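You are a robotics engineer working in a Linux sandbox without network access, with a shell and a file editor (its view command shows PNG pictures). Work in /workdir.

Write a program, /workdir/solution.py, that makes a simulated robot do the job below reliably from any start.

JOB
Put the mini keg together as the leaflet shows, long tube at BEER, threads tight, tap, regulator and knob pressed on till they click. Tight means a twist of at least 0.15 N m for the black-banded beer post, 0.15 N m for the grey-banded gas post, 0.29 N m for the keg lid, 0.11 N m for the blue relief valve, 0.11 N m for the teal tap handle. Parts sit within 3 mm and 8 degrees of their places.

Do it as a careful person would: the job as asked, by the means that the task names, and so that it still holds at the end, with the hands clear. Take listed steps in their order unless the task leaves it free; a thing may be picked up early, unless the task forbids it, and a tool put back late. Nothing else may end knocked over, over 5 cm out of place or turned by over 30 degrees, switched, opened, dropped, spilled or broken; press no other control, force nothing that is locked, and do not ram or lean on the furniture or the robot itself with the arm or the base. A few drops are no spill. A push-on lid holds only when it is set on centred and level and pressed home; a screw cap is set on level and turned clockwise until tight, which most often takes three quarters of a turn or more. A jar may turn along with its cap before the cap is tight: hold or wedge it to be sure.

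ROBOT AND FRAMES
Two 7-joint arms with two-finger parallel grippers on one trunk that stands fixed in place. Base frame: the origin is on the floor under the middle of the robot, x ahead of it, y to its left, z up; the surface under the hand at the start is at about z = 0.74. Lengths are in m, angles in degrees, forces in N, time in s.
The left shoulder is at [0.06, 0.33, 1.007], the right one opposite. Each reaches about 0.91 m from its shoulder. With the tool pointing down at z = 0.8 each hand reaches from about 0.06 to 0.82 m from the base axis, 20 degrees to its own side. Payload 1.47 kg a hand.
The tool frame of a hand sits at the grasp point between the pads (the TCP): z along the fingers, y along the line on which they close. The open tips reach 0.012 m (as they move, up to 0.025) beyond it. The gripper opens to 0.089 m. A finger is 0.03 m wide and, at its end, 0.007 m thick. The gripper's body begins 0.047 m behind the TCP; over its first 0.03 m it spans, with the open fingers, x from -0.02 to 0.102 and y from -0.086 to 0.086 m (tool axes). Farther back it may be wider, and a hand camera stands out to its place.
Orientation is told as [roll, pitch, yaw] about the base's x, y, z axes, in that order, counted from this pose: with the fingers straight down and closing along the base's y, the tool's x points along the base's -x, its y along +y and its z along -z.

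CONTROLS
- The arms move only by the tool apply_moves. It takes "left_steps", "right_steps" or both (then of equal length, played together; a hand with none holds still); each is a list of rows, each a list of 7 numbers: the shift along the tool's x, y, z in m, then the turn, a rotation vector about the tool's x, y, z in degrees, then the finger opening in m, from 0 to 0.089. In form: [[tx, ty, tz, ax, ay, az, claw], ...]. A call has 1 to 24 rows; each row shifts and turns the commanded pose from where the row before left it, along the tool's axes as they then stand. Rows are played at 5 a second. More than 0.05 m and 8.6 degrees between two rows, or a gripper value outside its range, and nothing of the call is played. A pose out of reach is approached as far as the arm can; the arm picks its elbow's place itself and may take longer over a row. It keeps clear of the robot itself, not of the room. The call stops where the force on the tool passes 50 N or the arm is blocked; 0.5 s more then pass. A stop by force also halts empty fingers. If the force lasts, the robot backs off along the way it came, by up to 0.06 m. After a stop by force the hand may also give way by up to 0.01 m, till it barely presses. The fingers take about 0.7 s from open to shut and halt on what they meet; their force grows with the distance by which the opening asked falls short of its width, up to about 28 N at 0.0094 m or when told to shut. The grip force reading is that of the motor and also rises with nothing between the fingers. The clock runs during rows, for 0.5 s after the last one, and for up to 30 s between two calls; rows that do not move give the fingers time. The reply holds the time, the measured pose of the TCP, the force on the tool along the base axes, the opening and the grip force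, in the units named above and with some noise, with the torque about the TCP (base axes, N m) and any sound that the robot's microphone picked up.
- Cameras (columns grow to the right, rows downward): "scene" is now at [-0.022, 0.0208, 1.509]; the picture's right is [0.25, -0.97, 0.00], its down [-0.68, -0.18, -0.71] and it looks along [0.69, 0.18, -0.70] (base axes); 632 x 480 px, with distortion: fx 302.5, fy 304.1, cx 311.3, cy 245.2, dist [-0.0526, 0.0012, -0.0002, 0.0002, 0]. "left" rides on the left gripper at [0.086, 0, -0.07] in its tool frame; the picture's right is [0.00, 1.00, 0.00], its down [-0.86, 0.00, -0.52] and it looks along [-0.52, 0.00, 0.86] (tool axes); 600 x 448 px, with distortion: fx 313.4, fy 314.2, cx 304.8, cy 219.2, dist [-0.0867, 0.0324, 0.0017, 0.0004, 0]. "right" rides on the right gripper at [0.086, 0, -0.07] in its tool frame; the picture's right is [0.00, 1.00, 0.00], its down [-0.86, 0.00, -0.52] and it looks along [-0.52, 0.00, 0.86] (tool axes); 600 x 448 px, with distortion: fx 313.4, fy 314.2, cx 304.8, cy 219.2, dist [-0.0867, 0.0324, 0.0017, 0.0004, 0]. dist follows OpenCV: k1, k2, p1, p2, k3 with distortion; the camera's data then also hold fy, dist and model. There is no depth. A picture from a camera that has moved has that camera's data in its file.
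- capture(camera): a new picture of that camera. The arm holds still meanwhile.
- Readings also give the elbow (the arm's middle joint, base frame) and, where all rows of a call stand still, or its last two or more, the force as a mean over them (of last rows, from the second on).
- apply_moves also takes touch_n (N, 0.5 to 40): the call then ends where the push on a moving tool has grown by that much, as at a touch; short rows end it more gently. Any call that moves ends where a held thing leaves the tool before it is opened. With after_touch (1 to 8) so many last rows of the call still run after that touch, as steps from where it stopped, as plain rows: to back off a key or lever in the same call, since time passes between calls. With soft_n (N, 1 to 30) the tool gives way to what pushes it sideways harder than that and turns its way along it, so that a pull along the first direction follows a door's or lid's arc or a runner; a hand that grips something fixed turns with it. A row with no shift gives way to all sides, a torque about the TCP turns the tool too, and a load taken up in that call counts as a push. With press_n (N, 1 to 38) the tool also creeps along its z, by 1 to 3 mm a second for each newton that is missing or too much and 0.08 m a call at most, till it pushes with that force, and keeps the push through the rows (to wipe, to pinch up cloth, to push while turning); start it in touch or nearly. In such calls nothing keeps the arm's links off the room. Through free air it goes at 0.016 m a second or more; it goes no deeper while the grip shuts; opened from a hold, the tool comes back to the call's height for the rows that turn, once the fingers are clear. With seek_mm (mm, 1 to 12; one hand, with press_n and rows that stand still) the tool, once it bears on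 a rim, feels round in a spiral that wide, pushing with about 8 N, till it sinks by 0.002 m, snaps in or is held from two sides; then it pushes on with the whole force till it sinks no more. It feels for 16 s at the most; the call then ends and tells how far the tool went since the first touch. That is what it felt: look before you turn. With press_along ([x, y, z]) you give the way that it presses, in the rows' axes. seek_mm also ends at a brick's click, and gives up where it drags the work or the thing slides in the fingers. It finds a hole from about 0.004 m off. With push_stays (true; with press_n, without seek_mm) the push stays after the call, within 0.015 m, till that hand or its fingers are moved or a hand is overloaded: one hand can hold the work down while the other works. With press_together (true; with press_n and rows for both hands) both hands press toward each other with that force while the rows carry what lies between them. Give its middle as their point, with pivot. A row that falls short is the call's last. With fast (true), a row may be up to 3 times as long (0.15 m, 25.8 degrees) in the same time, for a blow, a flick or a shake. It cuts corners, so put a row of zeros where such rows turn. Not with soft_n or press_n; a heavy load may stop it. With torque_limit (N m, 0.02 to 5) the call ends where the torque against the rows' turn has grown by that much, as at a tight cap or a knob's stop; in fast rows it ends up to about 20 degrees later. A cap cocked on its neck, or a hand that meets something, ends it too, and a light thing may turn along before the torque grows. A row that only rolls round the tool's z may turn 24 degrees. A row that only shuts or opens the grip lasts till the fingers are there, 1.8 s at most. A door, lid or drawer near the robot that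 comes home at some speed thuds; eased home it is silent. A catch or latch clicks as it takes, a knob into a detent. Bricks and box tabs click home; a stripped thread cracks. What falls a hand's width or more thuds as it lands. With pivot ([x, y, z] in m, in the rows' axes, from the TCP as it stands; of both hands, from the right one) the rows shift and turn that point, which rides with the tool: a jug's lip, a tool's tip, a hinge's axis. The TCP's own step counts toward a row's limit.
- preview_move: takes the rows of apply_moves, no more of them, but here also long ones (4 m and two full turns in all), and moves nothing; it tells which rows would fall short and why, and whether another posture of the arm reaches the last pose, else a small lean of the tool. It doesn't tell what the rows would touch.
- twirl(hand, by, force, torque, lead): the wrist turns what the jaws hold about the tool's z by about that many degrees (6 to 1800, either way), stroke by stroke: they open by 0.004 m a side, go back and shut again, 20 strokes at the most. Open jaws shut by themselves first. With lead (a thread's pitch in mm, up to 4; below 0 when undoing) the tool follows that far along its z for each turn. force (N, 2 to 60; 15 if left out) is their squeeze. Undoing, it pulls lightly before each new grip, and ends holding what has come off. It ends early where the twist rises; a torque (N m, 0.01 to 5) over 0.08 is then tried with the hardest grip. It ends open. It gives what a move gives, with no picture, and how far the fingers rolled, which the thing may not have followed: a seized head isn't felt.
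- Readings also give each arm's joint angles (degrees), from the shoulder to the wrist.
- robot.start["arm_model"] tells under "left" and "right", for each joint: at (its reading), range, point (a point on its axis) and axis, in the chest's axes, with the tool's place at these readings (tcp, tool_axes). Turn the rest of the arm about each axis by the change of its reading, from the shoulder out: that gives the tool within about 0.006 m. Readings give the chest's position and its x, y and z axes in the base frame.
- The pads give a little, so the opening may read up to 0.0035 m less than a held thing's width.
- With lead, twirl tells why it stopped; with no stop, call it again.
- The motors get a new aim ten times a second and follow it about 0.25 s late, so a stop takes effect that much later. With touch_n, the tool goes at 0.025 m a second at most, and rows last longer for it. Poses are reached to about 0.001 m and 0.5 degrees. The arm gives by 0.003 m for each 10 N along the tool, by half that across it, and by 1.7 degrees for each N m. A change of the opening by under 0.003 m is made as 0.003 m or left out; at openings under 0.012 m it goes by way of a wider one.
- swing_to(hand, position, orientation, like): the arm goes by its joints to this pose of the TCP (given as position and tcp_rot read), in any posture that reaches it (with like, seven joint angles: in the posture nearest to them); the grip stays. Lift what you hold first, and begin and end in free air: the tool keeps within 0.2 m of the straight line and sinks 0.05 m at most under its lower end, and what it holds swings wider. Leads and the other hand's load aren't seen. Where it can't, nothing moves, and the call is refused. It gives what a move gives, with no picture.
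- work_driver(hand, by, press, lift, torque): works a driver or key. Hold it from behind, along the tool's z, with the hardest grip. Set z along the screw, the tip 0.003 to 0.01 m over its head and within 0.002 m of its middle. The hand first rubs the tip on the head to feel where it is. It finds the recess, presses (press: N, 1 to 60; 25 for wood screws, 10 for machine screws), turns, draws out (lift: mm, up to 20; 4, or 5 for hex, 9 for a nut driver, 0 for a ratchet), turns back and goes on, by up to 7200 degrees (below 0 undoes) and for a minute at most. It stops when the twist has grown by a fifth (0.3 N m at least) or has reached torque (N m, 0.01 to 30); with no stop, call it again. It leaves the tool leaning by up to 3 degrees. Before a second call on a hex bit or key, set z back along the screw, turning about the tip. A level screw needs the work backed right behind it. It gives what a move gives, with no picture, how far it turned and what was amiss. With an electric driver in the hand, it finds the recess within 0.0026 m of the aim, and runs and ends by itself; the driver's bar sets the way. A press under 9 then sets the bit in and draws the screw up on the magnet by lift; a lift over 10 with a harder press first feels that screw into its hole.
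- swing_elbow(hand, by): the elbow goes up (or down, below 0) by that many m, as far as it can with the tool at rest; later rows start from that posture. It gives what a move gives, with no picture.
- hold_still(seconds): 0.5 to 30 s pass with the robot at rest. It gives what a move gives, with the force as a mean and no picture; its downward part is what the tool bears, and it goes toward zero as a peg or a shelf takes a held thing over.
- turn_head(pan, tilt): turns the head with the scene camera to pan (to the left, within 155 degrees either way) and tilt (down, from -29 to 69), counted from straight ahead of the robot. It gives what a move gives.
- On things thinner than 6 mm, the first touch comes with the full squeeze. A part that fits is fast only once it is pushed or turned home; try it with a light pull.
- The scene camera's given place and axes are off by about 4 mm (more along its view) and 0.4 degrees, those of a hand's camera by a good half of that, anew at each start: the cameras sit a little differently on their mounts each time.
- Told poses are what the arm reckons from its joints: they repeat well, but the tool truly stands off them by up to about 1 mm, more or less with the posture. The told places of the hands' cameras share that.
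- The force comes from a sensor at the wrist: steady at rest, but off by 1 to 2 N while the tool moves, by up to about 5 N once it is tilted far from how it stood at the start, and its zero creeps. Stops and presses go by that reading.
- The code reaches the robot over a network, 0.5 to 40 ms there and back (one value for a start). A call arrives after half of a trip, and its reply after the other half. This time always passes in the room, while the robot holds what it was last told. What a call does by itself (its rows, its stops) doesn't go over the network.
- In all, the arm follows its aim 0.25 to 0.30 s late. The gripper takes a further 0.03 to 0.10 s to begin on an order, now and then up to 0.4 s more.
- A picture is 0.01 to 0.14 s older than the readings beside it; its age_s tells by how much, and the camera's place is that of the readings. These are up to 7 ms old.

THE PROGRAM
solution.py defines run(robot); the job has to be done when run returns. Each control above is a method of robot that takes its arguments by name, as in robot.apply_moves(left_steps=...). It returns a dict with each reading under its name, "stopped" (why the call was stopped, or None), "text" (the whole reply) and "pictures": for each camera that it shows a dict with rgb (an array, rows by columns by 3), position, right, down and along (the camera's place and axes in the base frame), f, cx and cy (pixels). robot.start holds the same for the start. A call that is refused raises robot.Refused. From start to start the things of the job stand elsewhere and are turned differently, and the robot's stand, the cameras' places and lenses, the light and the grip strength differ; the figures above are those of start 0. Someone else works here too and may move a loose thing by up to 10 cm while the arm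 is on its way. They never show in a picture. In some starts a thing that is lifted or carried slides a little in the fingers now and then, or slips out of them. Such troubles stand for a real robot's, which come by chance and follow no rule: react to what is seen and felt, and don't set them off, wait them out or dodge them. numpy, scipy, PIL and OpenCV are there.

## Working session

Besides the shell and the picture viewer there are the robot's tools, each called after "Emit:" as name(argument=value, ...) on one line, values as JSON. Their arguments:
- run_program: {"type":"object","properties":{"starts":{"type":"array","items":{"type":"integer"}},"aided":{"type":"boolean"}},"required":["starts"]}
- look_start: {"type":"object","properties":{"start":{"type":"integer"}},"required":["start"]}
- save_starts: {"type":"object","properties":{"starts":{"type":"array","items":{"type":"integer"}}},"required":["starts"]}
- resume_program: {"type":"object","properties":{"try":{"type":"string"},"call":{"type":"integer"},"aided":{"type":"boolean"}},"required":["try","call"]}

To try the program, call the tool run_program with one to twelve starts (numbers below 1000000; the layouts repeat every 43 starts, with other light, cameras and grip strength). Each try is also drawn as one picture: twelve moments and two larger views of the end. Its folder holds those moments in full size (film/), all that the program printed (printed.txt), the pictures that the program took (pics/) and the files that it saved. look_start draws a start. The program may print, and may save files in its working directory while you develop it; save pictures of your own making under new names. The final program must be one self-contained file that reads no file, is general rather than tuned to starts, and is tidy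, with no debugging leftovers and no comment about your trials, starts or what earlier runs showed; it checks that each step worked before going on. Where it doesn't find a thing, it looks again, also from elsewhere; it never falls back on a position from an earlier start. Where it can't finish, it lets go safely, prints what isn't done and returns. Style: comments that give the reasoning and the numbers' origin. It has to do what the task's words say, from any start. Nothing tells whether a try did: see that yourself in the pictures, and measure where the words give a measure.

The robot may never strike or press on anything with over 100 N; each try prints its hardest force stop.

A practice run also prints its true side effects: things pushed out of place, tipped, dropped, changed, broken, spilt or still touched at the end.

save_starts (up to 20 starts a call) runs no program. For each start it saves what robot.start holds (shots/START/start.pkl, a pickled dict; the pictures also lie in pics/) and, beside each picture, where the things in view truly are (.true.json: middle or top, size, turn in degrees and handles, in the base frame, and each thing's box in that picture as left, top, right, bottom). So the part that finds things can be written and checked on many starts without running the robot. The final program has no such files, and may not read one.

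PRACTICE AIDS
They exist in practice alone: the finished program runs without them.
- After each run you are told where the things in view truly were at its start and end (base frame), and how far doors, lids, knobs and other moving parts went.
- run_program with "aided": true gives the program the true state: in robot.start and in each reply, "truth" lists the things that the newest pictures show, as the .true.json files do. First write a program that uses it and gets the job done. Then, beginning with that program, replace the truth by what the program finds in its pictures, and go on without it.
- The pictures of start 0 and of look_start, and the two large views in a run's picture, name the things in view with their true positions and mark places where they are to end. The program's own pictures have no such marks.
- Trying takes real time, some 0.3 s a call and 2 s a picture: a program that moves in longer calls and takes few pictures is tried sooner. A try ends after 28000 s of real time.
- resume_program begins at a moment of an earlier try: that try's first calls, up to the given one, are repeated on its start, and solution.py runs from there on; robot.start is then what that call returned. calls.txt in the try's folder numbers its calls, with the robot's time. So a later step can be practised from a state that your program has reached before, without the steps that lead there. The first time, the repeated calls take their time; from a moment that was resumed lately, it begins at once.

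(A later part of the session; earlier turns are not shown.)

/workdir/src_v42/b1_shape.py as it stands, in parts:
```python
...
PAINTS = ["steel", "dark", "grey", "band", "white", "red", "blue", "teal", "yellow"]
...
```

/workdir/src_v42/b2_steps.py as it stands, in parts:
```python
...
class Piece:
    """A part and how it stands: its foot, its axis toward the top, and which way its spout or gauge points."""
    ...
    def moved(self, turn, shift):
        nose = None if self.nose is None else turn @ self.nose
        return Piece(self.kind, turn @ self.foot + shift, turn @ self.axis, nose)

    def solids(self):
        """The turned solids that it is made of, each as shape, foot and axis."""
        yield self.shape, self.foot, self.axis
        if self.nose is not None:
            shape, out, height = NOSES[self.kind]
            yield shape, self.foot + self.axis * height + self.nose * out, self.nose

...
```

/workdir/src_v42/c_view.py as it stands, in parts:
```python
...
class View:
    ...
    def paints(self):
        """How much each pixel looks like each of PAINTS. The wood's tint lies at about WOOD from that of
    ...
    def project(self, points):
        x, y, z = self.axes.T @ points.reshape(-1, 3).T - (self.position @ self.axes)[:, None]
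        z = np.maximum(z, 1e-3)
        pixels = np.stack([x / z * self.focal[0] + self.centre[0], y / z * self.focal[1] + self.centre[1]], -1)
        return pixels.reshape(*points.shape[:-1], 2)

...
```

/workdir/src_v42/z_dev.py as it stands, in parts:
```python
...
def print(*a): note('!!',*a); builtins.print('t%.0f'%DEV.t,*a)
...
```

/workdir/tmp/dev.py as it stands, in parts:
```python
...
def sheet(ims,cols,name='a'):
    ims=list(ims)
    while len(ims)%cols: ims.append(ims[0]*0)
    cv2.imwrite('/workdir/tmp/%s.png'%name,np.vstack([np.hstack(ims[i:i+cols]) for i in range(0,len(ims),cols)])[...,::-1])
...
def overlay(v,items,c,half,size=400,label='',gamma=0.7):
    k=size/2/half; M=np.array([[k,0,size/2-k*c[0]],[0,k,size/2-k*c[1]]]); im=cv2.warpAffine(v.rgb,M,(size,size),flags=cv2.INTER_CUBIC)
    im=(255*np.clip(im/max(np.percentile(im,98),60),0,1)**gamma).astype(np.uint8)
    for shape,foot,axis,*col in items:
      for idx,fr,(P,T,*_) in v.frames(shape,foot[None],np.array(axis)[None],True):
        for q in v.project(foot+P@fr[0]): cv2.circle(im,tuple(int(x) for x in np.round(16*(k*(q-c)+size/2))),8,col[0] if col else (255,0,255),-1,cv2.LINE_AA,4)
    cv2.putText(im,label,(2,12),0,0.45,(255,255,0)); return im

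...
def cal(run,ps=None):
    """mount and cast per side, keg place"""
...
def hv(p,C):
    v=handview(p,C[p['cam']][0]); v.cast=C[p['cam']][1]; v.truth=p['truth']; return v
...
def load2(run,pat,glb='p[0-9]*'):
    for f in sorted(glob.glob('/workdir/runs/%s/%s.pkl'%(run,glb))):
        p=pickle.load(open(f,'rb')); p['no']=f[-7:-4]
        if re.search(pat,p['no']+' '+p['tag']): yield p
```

```bash
cd /workdir && sed -n 80,135p src/z_dev.py | cut -c1-260; sed -n 237,262p runs/046_start131/log.txt | cut -c1-220; sed -n 37,112p runs/046_start131/log.txt | cut -c1-170 | grep -v "set_on n3"
```

```text
wrap_method(Job,'survey',None,before_survey)
wrap_method(Job,'catch_thread',lambda j,r,*a: note('      CAUGHT',r))
def after_tight(j,r,arm,hold,step,foot,*a): note('      TIGHT',r,step.kind,'%.3f'%arm.twist(foot),'turned %.0f'%DEV.turned)
wrap_method(Job,'tighten',after_tight)
def before_stroke(j,arm,*a): DEV.h0=arm.pose[3]
def after_stroke(j,r,arm,*a): DEV.turned+=DEV.h0-arm.pose[3]
wrap_method(Job,'stroke',after_stroke,before_stroke)
_do=Job.do
def do(job,step):
    DEV.turned=0; DEV.pressed=False
    if DEV.cheat and step.site in getattr(DEV,'skip',[]) and step.kind in ('tap','regulator','handle','knob','valve'): return print('SKIP',step.kind)
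    try: _do(job,step)
    except Skip:
        print('SKIP',step.kind)
        if step.kind in('gas post','beer post','lid','tap','regulator'): DEV.skip=getattr(DEV,'skip',[])+[step.site]
Job.do=do
class Skip(Exception): pass
def before_fetch(job,step):
    if DEV.cheat and not any(p.kind==step.kind for p in job.room.loose): raise Skip
wrap_method(Job,'fetch',None,before_fetch)
_confirm=Job.confirm
def confirm(job,view,piece):
    r=_confirm(job,view,piece)
    if r: return r
    c=[(p,t) for p,t in true_pieces(view.truth) if p.kind==piece.kind]
    near=[p for p,t in c if t['tilt']<5 and apart(p.foot,piece.foot)<0.008]
    if near: print('CONFIRM FAILED',piece.kind)
    if DEV.cheat and near: return near[0]
Job.confirm=confirm
def after_confirm(job,r,view,piece):
    c=[(p,t) for p,t in true_pieces(view.truth) if p.kind==piece.kind]
    if c and r:
        p,t=min(c,key=lambda c:apart(c[0].foot,piece.foot))
        if not piece.upright: return note('      confirm lying',((boxmid(r)-t['centre'])*1000).round(1),'heading %.0f lean %.0f'%(r.heading,r.lean),t['yaw'],t['tilt'])
        note('      confirm err',((r.foot-p.foot)*1000).round(1),'nose',None if p.nose is None else wrap(bearing(r.nose)-bearing(p.nose)).round(),'moved',(apart(p.foot,piece.foot)*1000).round())
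        if apart(r.foot,p.foot)>0.003 or (p.nose is not None and p.nose@r.nose<0.99):
            print('BAD CONFIRM',p.kind)
            if DEV.cheat and t['tilt']<5: return p
wrap_method(Job,'confirm',after_confirm)
def after_plan(room,m,piece,step):
    if not m: return print('no plan',piece.kind,(piece.foot-room.keg.site(0,0)).round(3))
    note('== plan',piece.kind,m.arm.side,'cost %.1f tilt %.0f width %.0f'%(m.cost,m.hold.tilt,(m.hold.width or 0)*1000),'pick',m.pick,'place',m.place)
wrap_method(Room,'plan',after_plan)
def after_set(job,r,arm,hold,step,*a): note('      SET',r,'aim err',(tool_axes(arm.pose[3],0.).T@(DEV.target-arm.load.foot)*1000).round(1)[:2],'foot z %.4f'%arm.load.foot[2])
wrap_method(Job,'set_on',after_set)
def before_sight(job,arm,hold,step): DEV.f0=hold.piece.foot.copy(); DEV.k0=job.keg.place.copy()
def after_sight(job,r,arm,hold,step):
    DEV.target=job.keg.site(step.site,DECK) if r is None else r; e=''
    for p,t in true_pieces(DEV.truth):
        if p.kind==step.kind and np.linalg.norm(np.array(t['centre'])-arm.load.middle)<0.04:
            e='true-believed %s tilt %s'%((tool_axes(arm.pose[3],0.).T@(p.middle-arm.load.middle)*[1000,1000,-1000]).round(1),t['tilt'])
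    note('      sight: in hand moved',((hold.piece.foot-DEV.f0)*1000).round(1),'lean %.1f %.1f'%(hold.tilt-arm.pose[4],np.degrees(hold.piece.axis[1])),'keg moved',((job.keg.place-DEV.k0)*1000).round(1)[:2],'site',None if r is None else ((r-job.keg.site(step.si
wrap_method(Job,'sight',after_sight,before_sight)
def after_view(job,r,*a):
    k=[t for t in DEV.truth or [] if t['name']=='mini keg']
    note('      keg',job.keg.place,*(['err',((job.keg.place-k[0]['centre'])*1000).round(1)[:2],'yaw',k[0]['yaw']] if k else []))
== plan beer post left cost 3.2 tilt 25 width 25 pick [  0.8134   0.2607   0.7794 330.      25.    ] place [  0.6493  -0.1158   0.9439 322.5     25.    ]
#196 t342.2 l fly n13 fast=1.0 0.8120 0.2609 0.8242 h-29.7 t24.9 F-0.3,0.5,-0.4  g38.8/0 q3=9 q7=-34 
#197   pic 033 approach beer post
      confirm err [0.1 0.5 0. ] nose None moved 2.0
#198 t345.1 l descend n11 touch_=5.0 0.8108 0.2609 0.7797 h-29.7 t25.0 F-0.1,0.4,-0.1  g38.8/0 q3=9 q7=-35 
#199 t346.3 l grasp n1  0.8109 0.2610 0.7799 h-29.6 t24.9 F0.2,0.9,-0.2  g23.9/28 q3=9 q7=-35 
#200 t347.3 l rise n2  0.8110 0.2611 0.8148 h-29.7 t24.9 F-0.1,0.3,-0.9  g23.9/28 q3=9 q7=-34 
#201 t352.1 l fly n21  0.6324 -0.1029 0.9925 h-37.4 t25.0 F-0.3,0.4,-0.8  g23.9/28 q3=10 q7=4 
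#202   pic 034 sight beer post
      sight: in hand moved [-1.1  0.  -0.5] lean 1.0 0.0 keg moved [0. 0.] site [-0.3  1.1] true-believed [ 0.7  0.  -0.6] tilt 1
#203 t353.5 l set_on n4  0.6487 -0.1137 0.9805 h-37.4 t25.8 F-0.2,0.5,-0.7  g23.9/27 q3=10 q7=4 
#204 t357.8 l lower n20 touch_=7.0 0.6480 -0.1143 0.9505 h-37.4 t25.9 F-0.3,0.6,-0.4  g23.9/28 q3=9 q7=4 row 19: 
#205 t375.4 l press n1 press_=8.0,seek_m=4.0 0.6422 -0.1203 0.9441 h-37.6 t27.8 F9.9,-6.2,4.6 T-0.17,-0.26,-0.06 g23.9/28 q3=9 q7=5  the left tool went since the first touch: [-0.0054, -0.0058, -0.0005]
#206 t376.4 l press n2  0.6422 -0.1203 0.9441 h-37.7 t27.7 F6.8,-4.0,4.8 T-0.18,-0.30,-0.04 g23.9/28 q3=9 q7=5 
      SET True aim err [ 0.2 -8.4] foot z 0.9044
#207 t378.1 l catch_thread n1  0.6422 -0.1203 0.9441 h-37.6 t27.7 F0.1,0.3,0.1  g23.9/18 q3=9 q7=5 
#208 t380.1 l stroke n5 torque=0.07,fast=1.0 0.6458 -0.1187 0.9439 h-87.4 t25.9 F0.9,-0.1,0.2 T-0.08,0.02,0.00 g23.9/17 q3=30 q7=-54 row 5: the torque grew by the amount asked
#209 t381.7 l pull n9 touch_=5.0 0.6457 -0.1187 0.9439 h-87.4 t25.8 F-0.4,1.2,-1.8  g23.9/17 q3=30 q7=-54 row 5: 
#210 t382.4 l pull n1  0.6456 -0.1187 0.9440 h-87.3 t25.8 F0.2,0.7,-0.7  g23.9/17 q3=30 q7=-54 
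      CAUGHT True
#211 t383.5 l release n1  0.6456 -0.1187 0.9441 h-87.3 t25.8 F0.4,0.7,0.2  g35.2/0 q3=30 q7=-54 
#212 t384.7 l rise n3  0.6453 -0.1189 0.9886 h-87.3 t25.8 F-0.1,0.2,-0.3  g35.2/0 q3=30 q7=-52 
#213 t388.5 l fly n16 fast=1.0 0.3397 0.5806 1.0974 h30.0 t0.1 F0.3,0.1,0.1  g0.0/20 q3=-6 q7=-10 
#214 t392.3 r fly n16 fast=1.0 0.6460 -0.1216 0.9842 h152.7 t-0.1 F0.4,-0.5,0.1  g38.8/0 q3=27 q7=-125 
#215   pic 035 approach beer post
      confirm err [ 0.8 -0.7  0.1] nose None moved 2.0
== plan long tube left cost 3.6 tilt 25 width 14 pick [  0.6954   0.3077   0.914  322.5     25.    ] place [  0.6493  -0.116    0.9425 322.5     25.    ]
#36 t80.8 l fly n10 fast=1.0 0.6954 0.3076 0.9489 h-37.5 t25.2 F-0.2,0.5,0.0  g27.9/0 q3=2 q7=-55 
#37   pic 016 approach long tube
      confirm err [1.4 0.9 0. ] nose None moved 1.0
#38 t83.6 l descend n10 touch_=5.0 0.6960 0.3089 0.9133 h-37.5 t25.2 F0.0,0.3,0.3  g27.9/0 q3=3 q7=-57 
#39 t84.5 l grasp n1  0.6960 0.3089 0.9134 h-37.5 t25.2 F-0.3,0.6,0.1  g13.7/28 q3=3 q7=-57 
#40 t85.5 l rise n2  0.6952 0.3082 0.9487 h-37.5 t25.1 F-0.4,0.3,-0.1  g13.7/28 q3=2 q7=-55 
#41 t90.3 l fly n21  0.6639 -0.0994 1.0895 h-37.5 t25.3 F-0.2,0.3,-0.2  g13.7/28 q3=7 q7=-1 
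#42   pic 017 sight long tube
      sight: in hand moved [-3.9  0.3 -1.9] lean 1.7 -0.1 keg moved [0. 0.] site [0.2 0.5] true-believed [ 1.5  0.7 -0.1] tilt 0
#43 t91.9 l set_on n4  0.6493 -0.1147 1.0830 h-37.5 t26.6 F-0.1,0.2,-0.3  g13.7/28 q3=7 q7=2 
#45 t94.7 l lower n7 touch_=2.5 0.6494 -0.1153 1.0777 h-37.6 t26.9 F-0.1,0.3,0.6  g13.7/28 q3=7 q7=2 row 5: 
#47 t97.6 l lower n7 touch_=2.5 0.6508 -0.1146 1.0775 h-37.5 t26.9 F-0.1,0.1,0.4  g13.7/28 q3=8 q7=1 row 6: 
#49 t100.4 l lower n7 touch_=2.5 0.6499 -0.1141 1.0778 h-37.6 t27.0 F0.1,0.2,0.6  g13.7/28 q3=7 q7=2 row 6: 
#51 t103.3 l lower n7 touch_=2.5 0.6484 -0.1132 1.0776 h-37.6 t26.9 F-0.2,0.4,0.6  g13.7/28 q3=8 q7=1 row 6: 
#53 t106.2 l lower n7 touch_=2.5 0.6477 -0.1155 1.0776 h-37.0 t27.0 F-0.2,0.3,0.4  g13.7/28 q3=7 q7=2 row 6: 
#55 t109.0 l lower n7 touch_=2.5 0.6488 -0.1153 1.0773 h-37.6 t26.9 F-0.1,0.4,0.6  g13.7/28 q3=8 q7=2 row 6: 
#57 t112.0 l lower n7 touch_=2.5 0.6492 -0.1168 1.0775 h-37.6 t27.0 F0.2,0.5,0.6  g13.7/27 q3=7 q7=2 row 6: 
#59 t114.8 l lower n7 touch_=2.5 0.6522 -0.1139 1.0775 h-37.6 t26.9 F0.0,0.5,0.7  g13.7/28 q3=8 q7=1 row 6: 
#61 t117.7 l lower n7 touch_=2.5 0.6516 -0.1144 1.0777 h-37.1 t27.0 F0.1,0.2,0.7  g13.7/28 q3=7 q7=2 row 6: 
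#63 t120.5 l lower n7 touch_=2.5 0.6506 -0.1119 1.0776 h-37.7 t26.9 F0.0,0.4,0.5  g13.7/28 q3=8 q7=1 row 5: 
#65 t123.3 l lower n7 touch_=2.5 0.6494 -0.1125 1.0776 h-37.7 t26.6 F0.1,0.3,0.4  g13.7/28 q3=8 q7=1 row 5: 
#67 t126.2 l lower n7 touch_=2.5 0.6476 -0.1123 1.0775 h-37.7 t26.9 F-0.4,0.6,0.7  g13.7/28 q3=7 q7=2 row 6: 
#69 t129.1 l lower n7 touch_=2.5 0.6467 -0.1139 1.0775 h-37.1 t27.2 F-0.1,0.8,0.6  g13.7/28 q3=7 q7=2 row 6: 
#71 t131.9 l lower n7 touch_=2.5 0.6469 -0.1147 1.0775 h-37.7 t26.8 F0.1,0.0,0.1  g13.7/28 q3=8 q7=2 row 6: 
#73 t134.8 l lower n7 touch_=2.5 0.6464 -0.1158 1.0777 h-37.6 t26.9 F-0.2,0.2,0.4  g13.1/28 q3=7 q7=2 row 6: 
#75 t137.7 l lower n7 touch_=2.5 0.6480 -0.1174 1.0775 h-37.6 t26.9 F-0.3,0.2,0.3  g13.1/28 q3=8 q7=2 row 6: 
#77 t140.6 l lower n7 touch_=2.5 0.6490 -0.1174 1.0775 h-37.2 t27.3 F0.1,0.5,0.5  g13.1/28 q3=7 q7=2 row 6: 
#79 t143.4 l lower n7 touch_=2.5 0.6508 -0.1176 1.0777 h-37.7 t26.6 F0.0,0.3,0.2  g13.1/28 q3=7 q7=2 row 6: 
#81 t146.4 l lower n7 touch_=2.5 0.6517 -0.1161 1.0776 h-37.7 t27.2 F-0.3,0.1,0.3  g13.1/28 q3=8 q7=2 row 6: 
      SET False aim err [-3.5  0.5] foot z 0.9123
#82 t147.1 l seat n1  0.6517 -0.1161 1.0776 h-37.7 t27.2 F0.0,0.1,0.1  g13.1/28 q3=8 q7=2 
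#83 t148.5 l seat n4 touch_=7.0 0.6516 -0.1159 1.0848 h-37.7 t27.2 F-0.2,0.4,-0.2  g13.1/28 q3=8 q7=2 
#84 t151.3 l fly n11  0.5865 -0.0500 1.1802 h0.3 t19.8 F-0.2,0.2,-0.4  g13.1/27 q3=-2 q7=39 
#85   pic 018 view_keg long tube
      keg [ 0.6516 -0.0499 -0.0102] err [1.6 0.1] yaw -90.0
#86 t155.0 l fly n11  0.6622 -0.0979 1.0887 h-37.3 t26.8 F-0.2,0.5,-0.3  g13.1/29 q3=8 q7=-0 
#87   pic 019 sight long tube
      sight: in hand moved [ 0.3 -0.7  0.1] lean -0.1 0.1 keg moved [0. 0.] site [-0.4  0.8] true-believed [ 1.2  1.1 -0.4] tilt 1
#88 t156.8 l set_on n4  0.6488 -0.1153 1.0833 h-37.3 t26.8 F-0.2,0.2,-0.3  g13.1/28 q3=7 q7=2 
#90 t159.6 l lower n7 touch_=2.5 0.6489 -0.1154 1.0775 h-37.3 t26.8 F-0.2,0.3,0.3  g13.1/28 q3=7 q7=2 row 6: 
#92 t162.6 l lower n7 touch_=2.5 0.6495 -0.1152 1.0775 h-37.3 t26.8 F-0.1,0.4,0.1  g13.1/28 q3=7 q7=2 row 6: 
#94 t165.4 l lower n7 touch_=2.5 0.6498 -0.1149 1.0775 h-37.8 t26.6 F0.0,0.6,0.6  g13.1/28 q3=8 q7=1 row 6: 
#96 t168.6 l lower n7 touch_=2.5 0.6479 -0.1145 1.0714 h-37.3 t26.9 F-0.2,0.4,-0.5  g13.1/28 q3=7 q7=2 
#97 t173.9 l set_on n24 touch_=8.0 0.6490 -0.1157 0.9514 h-37.3 t26.9 F-1.2,0.2,-0.4  g13.1/28 q3=7 q7=3 
#98 t174.9 l set_on n2 touch_=8.0 0.6489 -0.1157 0.9415 h-37.3 t26.9 F-0.6,-0.1,-0.3  g13.1/28 q3=7 q7=4 
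      SET True aim err [-0.5  0.3] foot z 0.7762
#99 t175.9 l release n1  0.6491 -0.1153 0.9413 h-37.3 t26.9 F0.1,0.1,-0.1  g23.6/0 q3=7 q7=4 
#100 t176.9 l rise n2  0.6487 -0.1153 0.9758 h-37.3 t26.9 F-0.1,0.3,-0.4  g23.6/0 q3=7 q7=3 
#101 t178.9 l fly n7 fast=1.0 0.5913 -0.0510 1.0346 h0.1 t20.0 F0.0,0.4,0.0  g0.0/22 q3=-3 q7=44 
#102   pic 020 view_keg long tube
      keg [ 0.6514 -0.0499  0.1098] err [1.4 0.1] yaw -90.0
      TRUE [-1.5  0.9  0. ] tilt 0 yaw -104.0
```

```bash
cd /workdir && cat > tmp/t113.py <<'E'
exec(open('/workdir/tmp/dev.py').read())
run='046_start132'; C=cal(run,[p for p in load2(run,'',"p0[01]*") if int(p['no'])<=15])
ims=[]
for p in load2(run,'sight',"p0[678]*"):
    v=hv(p,C); kind,foot,axis,nose=p['held']; pos,axes=v.hand; q=Piece(kind,foot,axis,nose).moved(axes,pos)
    ims.append(overlay(v,list(q.solids()),v.project(q.middle),110,400,p['no']))
sheet(ims,3)
E
python3 tmp/t113.py; cat tmp/t102.py | cut -c1-200; python3 -c "
import resource
def m(s): print(s,resource.getrusage(0).ru_maxrss//1024)
m('py')
import numpy; m('np')
import cv2; m('cv2')
import scipy.optimize; m('opt')
import scipy.spatial.transform; m('rot')
"
```

```text
exec(open('/workdir/tmp/dev.py').read())
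import types,resource,tracemalloc
run=sys.argv[1]; ps=list(load2(run,'','p0[01]*'))[:15]; C=cal(run,ps)
print('rss0',resource.getrusage(0).ru_maxrss//1024)
r=types.SimpleNamespace(start=ps[-1]['read']); j=Job(r); j.keg.place=C['keg']; vs=[hv(p,C) for p in ps if p['cam']!='scene']
tracemalloc.start()
def peak(n): print(n,'peak %d now %d'%(tracemalloc.get_traced_memory()[1]/1e6,tracemalloc.get_traced_memory()[0]/1e6),'rss',resource.getrusage(0).ru_maxrss//1024); tracemalloc.reset_peak()
k=Keg(); k.spot(View(ps[0])); peak('spot')
j.keg.learn(vs[:3]); j.keg.follow(vs[2],0.045,30); peak('follow')
j.room.leaflet.fit(vs,j.keg.site(MIDDLE,0)+[0.22,0,0]); peak('leaflet'); j.room.fence()
_s=sightings
def sightings(views,keg,kind,spots,att):
    o=_s(views,keg,kind,spots,att)
    if tracemalloc.get_traced_memory()[1]>330e6: peak('%s %s %d'%(kind,att,len(spots)))
    return o
j.take_stock(vs); peak('stock')
j.room.plan(j.room.loose[0],STEPS[0]); peak('plan')
py 10
np 27
cv2 42
opt 89
rot 89
```

View /workdir/tmp/a.png

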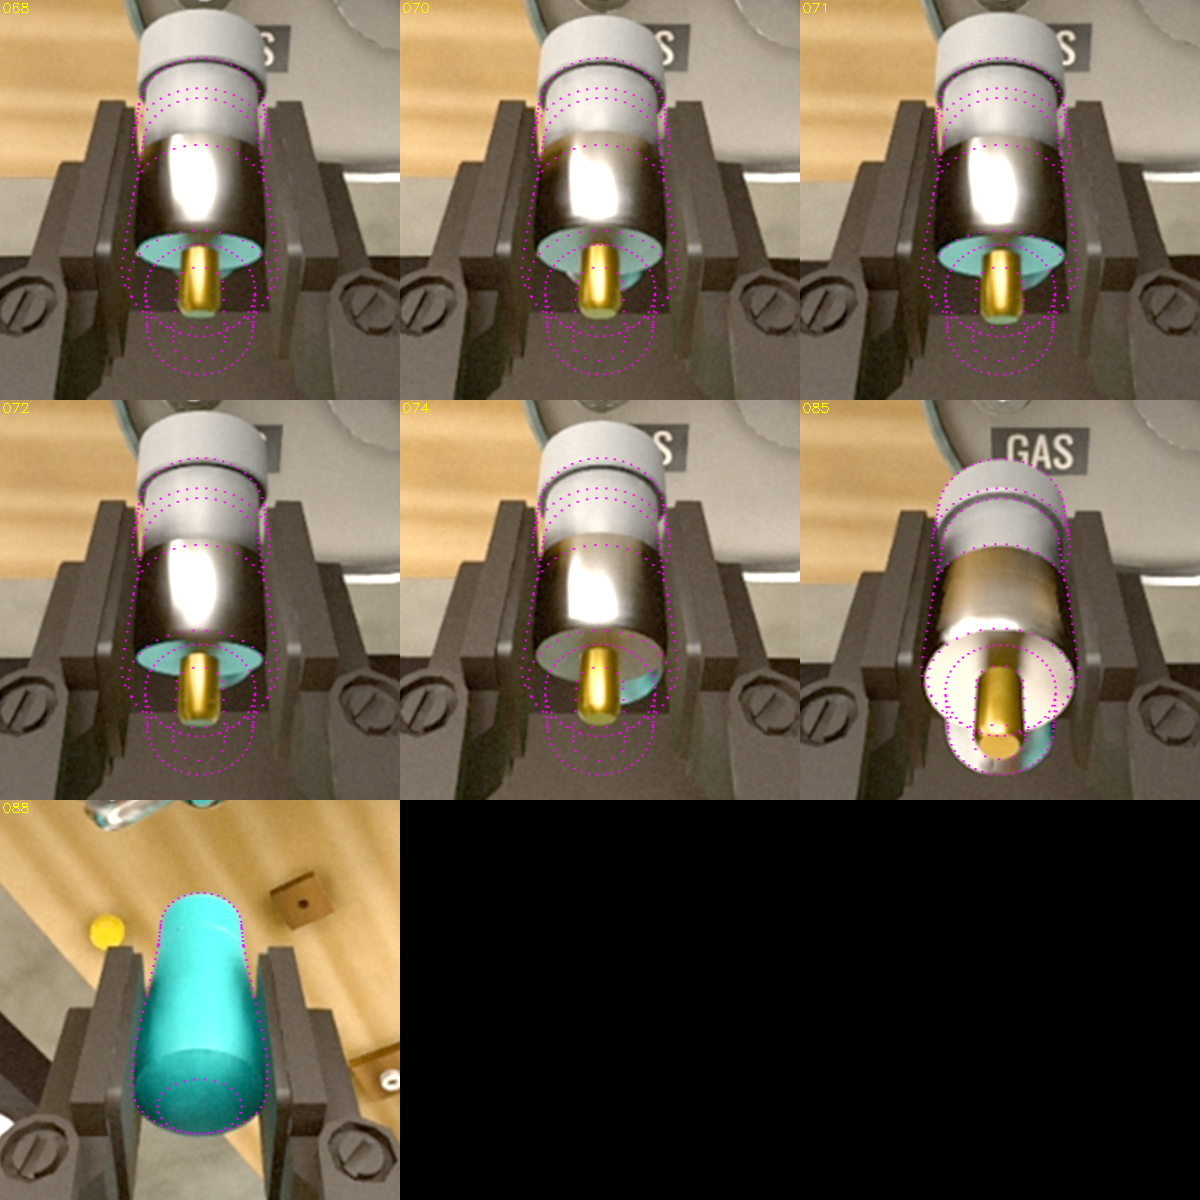

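```bash
cd /workdir && grep -n -E "\.rgb|\.light|\.tint|\.paints|\.edges|\.detail" src/*.py tmp/dev.py | cut -c1-170; cat tmp/t40.py | cut -c1-200 | head -30; (time python3 tmp/t102.py 046_start131) 2>&1 | tail -30
```

```text
src/c_view.py:27:        self.rgb = cv2.remap(picture["rgb"], *maps, cv2.INTER_CUBIC, borderMode=cv2.BORDER_REPLICATE).astype(np.float32)
src/c_view.py:28:        self.open = np.ones(self.rgb.shape[:2], np.float32)
src/c_view.py:29:        self.edges = {False: self.edge_map(1.0), True: self.edge_map(0.0)}
src/c_view.py:30:        logs = np.log(cv2.GaussianBlur(self.rgb, (0, 0), 0.7).clip(0) + 4)
src/c_view.py:31:        self.light, self.tint = logs.max(2), logs[..., ::2] - logs[..., 1:2]  # red and blue over green
src/c_view.py:41:        smooth = cv2.GaussianBlur(self.rgb, (0, 0), 0.7)
src/c_view.py:42:        local = cv2.GaussianBlur(self.rgb.mean(2), (0, 0), 3)[..., None] + 12
src/c_view.py:53:        return self.light - cv2.GaussianBlur(self.light, (0, 0), 6)
src/c_view.py:66:        light = self.light - surroundings(self.light, 45)
src/c_view.py:67:        red, blue = np.moveaxis(self.tint - self.cast, 2, 0).astype(np.float32)
src/c_view.py:127:        edge = self.sample(self.edges[fine], pixels)
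src/c_view.py:148:            share[index] = (self.paints[paints, row, column] * weight).sum(1) / (weight.sum(1) + 0.3)
src/d_fit.py:123:        return view.sample(view.detail, pixels), view.sample(view.open, pixels)
src/d_fit.py:148:        tints = [view.sample(view.tint, at)[view.sample(view.open, at) > 0.9] for view, at in zip(views, pixels)]
src/d_fit.py:194:            pale = view.tint[..., 1] - view.tint[..., 0]
src/d_fit.py:248:        paint = cv2.dilate(view.paints.max(0).astype(np.float32), np.ones((5, 5)))
src/d_fit.py:297:            band, steel = np.log(view.sample(view.rgb, rings).clip(0) + 4).mean(2)
src/d_fit.py:321:    light = view.sample(view.light, view.project(top + disc[apart(disc, np.zeros(3)) < 0.0065])[None])[0]
src/g_job.py:339:            view.paints = view.paints.clip(0.4)
tmp/dev.py:17:    M=np.array([[k,0,size/2-k*c[0]],[0,k,size/2-k*c[1]]]); im=cv2.warpAffine(v.rgb,M,(size,size),flags=cv2.INTER_CUBIC)
tmp/dev.py:71:    k=size/2/half; M=np.array([[k,0,size/2-k*c[0]],[0,k,size/2-k*c[1]]]); im=cv2.warpAffine(v.rgb,M,(size,size),flags=cv2.INTER_CUBIC)
exec(open('/workdir/tmp/dev.py').read())
import types
rows=[];ims=[]
KINDS=sys.argv[1].split(',')
for run in sum([runs(a) for a in sys.argv[2:]],[]):
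    ps=load(run); C=cal(run,ps)
    for p in ps:
        if not p['tag'].startswith('approach') or not p['truth']: continue
        ts=[t for t in p['truth'] if t['name'] in NAMES and (t['tilt']<5 or t['tilt']>170)]
        if not ts: continue
        pos=np.array(p['read'][p['cam']+'_position'])
        t=min(ts,key=lambda t:np.linalg.norm(np.array(t['centre'])-pos))
        kind=NAMES[t['name']]
        if kind not in KINDS and KINDS!=['all']: continue
        if np.linalg.norm(np.array(t['centre'])-pos)>0.14 or apart(np.array(t['centre']),pos)>0.03: continue
        v=hv(p,C); j=Job.__new__(Job); j.keg=keg=keg_at(p)
        f=truefoot(t); nose=level(t['yaw']-90.+6) if kind in NOSES else None
        q0=Piece(kind,f+[0.003,-0.002,0],UP,nose); s,_=refit([v],keg,q0,0.008,12)
        j.room=types.SimpleNamespace(loose=[q0] if f[2]<0.8 else []); v.rim=-1
        q=j.confirm(v,q0); none=q is None; q=q or q0
        e=apart(q.middle,np.array(t['centre']) if nose is None else f)*1000; de=0 if nose is None else wrap(bearing(q.nose)-t['yaw']+90)
        rows.append((kind,s,e,de,v.rim,t['tilt']))
        if none or e>2.5 or abs(de)>5 or abs(abs(q.lean)-t['tilt'])>10 or t['tilt']>170 or v.rim>0.25:
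            print(run,p['no'],kind,'none' if none else '','s %.2f err %.1f nose %.0f lean %.0f true %.0f rim %.2f'%(s,e,de,q.lean,t['tilt'],v.rim))
            ims.append(overlay(v,list(q.solids()),v.project(q.middle),70,280,run+' '+p['no']))
for k in SHAPES:
    r=np.array([x[1:] for x in rows if x[0]==k])
    if len(r): print(k,len(r),'score min %.2f med %.2f'%(r[:,0].min(),np.median(r[:,0])),'err med %.1f max %.1f'%(np.median(r[:,1]),r[:,1].max()),r[:,2].round() if k in NOSES else '',np.sort(r[r[:,4]<
if ims: sheet(ims[:20],5)
rss0 301
spot peak 31 now 0 rss 318
follow peak 69 now 3 rss 358
leaflet peak 31 now 3 rss 358
long tube (89, 0) 9119 peak 409 now 72 rss 689
long tube (103, 0) 9119 peak 416 now 72 rss 697
long tube (77, 0) 9119 peak 406 now 72 rss 697
stock peak 281 now 72 rss 697
plan peak 76 now 72 rss 697

real	2m25.429s
user	4m11.448s
sys	0m1.719s
```

```bash
cd /workdir && cat > tmp/t114.py <<'E'
exec(open('/workdir/tmp/dev.py').read())
run='046_start131'; ps=[p for p in load2(run,'',"p0[01]*") if int(p['no'])<=15]; C=cal(run,ps); print(C)
ims=[]
for p in [ps[4],ps[6],ps[12]]:
    v=hv(p,C); P=v.paints.astype(np.float32); ims+= [v.rgb.astype(np.uint8), np.dstack([P[0],P[2],P[8]]).__mul__(255).astype(np.uint8)]
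    print([ '%s %.2f'%(n,P[i].mean()) for i,n in enumerate(PAINTS)])
sheet(ims,2)
E
python3 tmp/t114.py
```

```text
{'right': (array([-0.0016, -0.0012, -0.0007, -0.005 ,  0.0036,  0.003 ]), array([ 0.1634, -0.2296], dtype=float32)), 'keg': array([ 0.6511, -0.0495,  0.1098]), 'left': (array([-0.0021,  0.0016,  0.0008, -0.001 ,  0.0003,  0.0019]), array([ 0.119, -0.296], dtype=float32))}
['steel 0.42', 'dark 0.04', 'grey 0.46', 'band 0.45', 'white 0.24', 'red 0.00', 'blue 0.00', 'teal 0.00', 'yellow 0.01']
['steel 0.28', 'dark 0.07', 'grey 0.36', 'band 0.34', 'white 0.16', 'red 0.00', 'blue 0.00', 'teal 0.00', 'yellow 0.01']
['steel 0.44', 'dark 0.04', 'grey 0.48', 'band 0.47', 'white 0.27', 'red 0.01', 'blue 0.00', 'teal 0.00', 'yellow 0.01']
```

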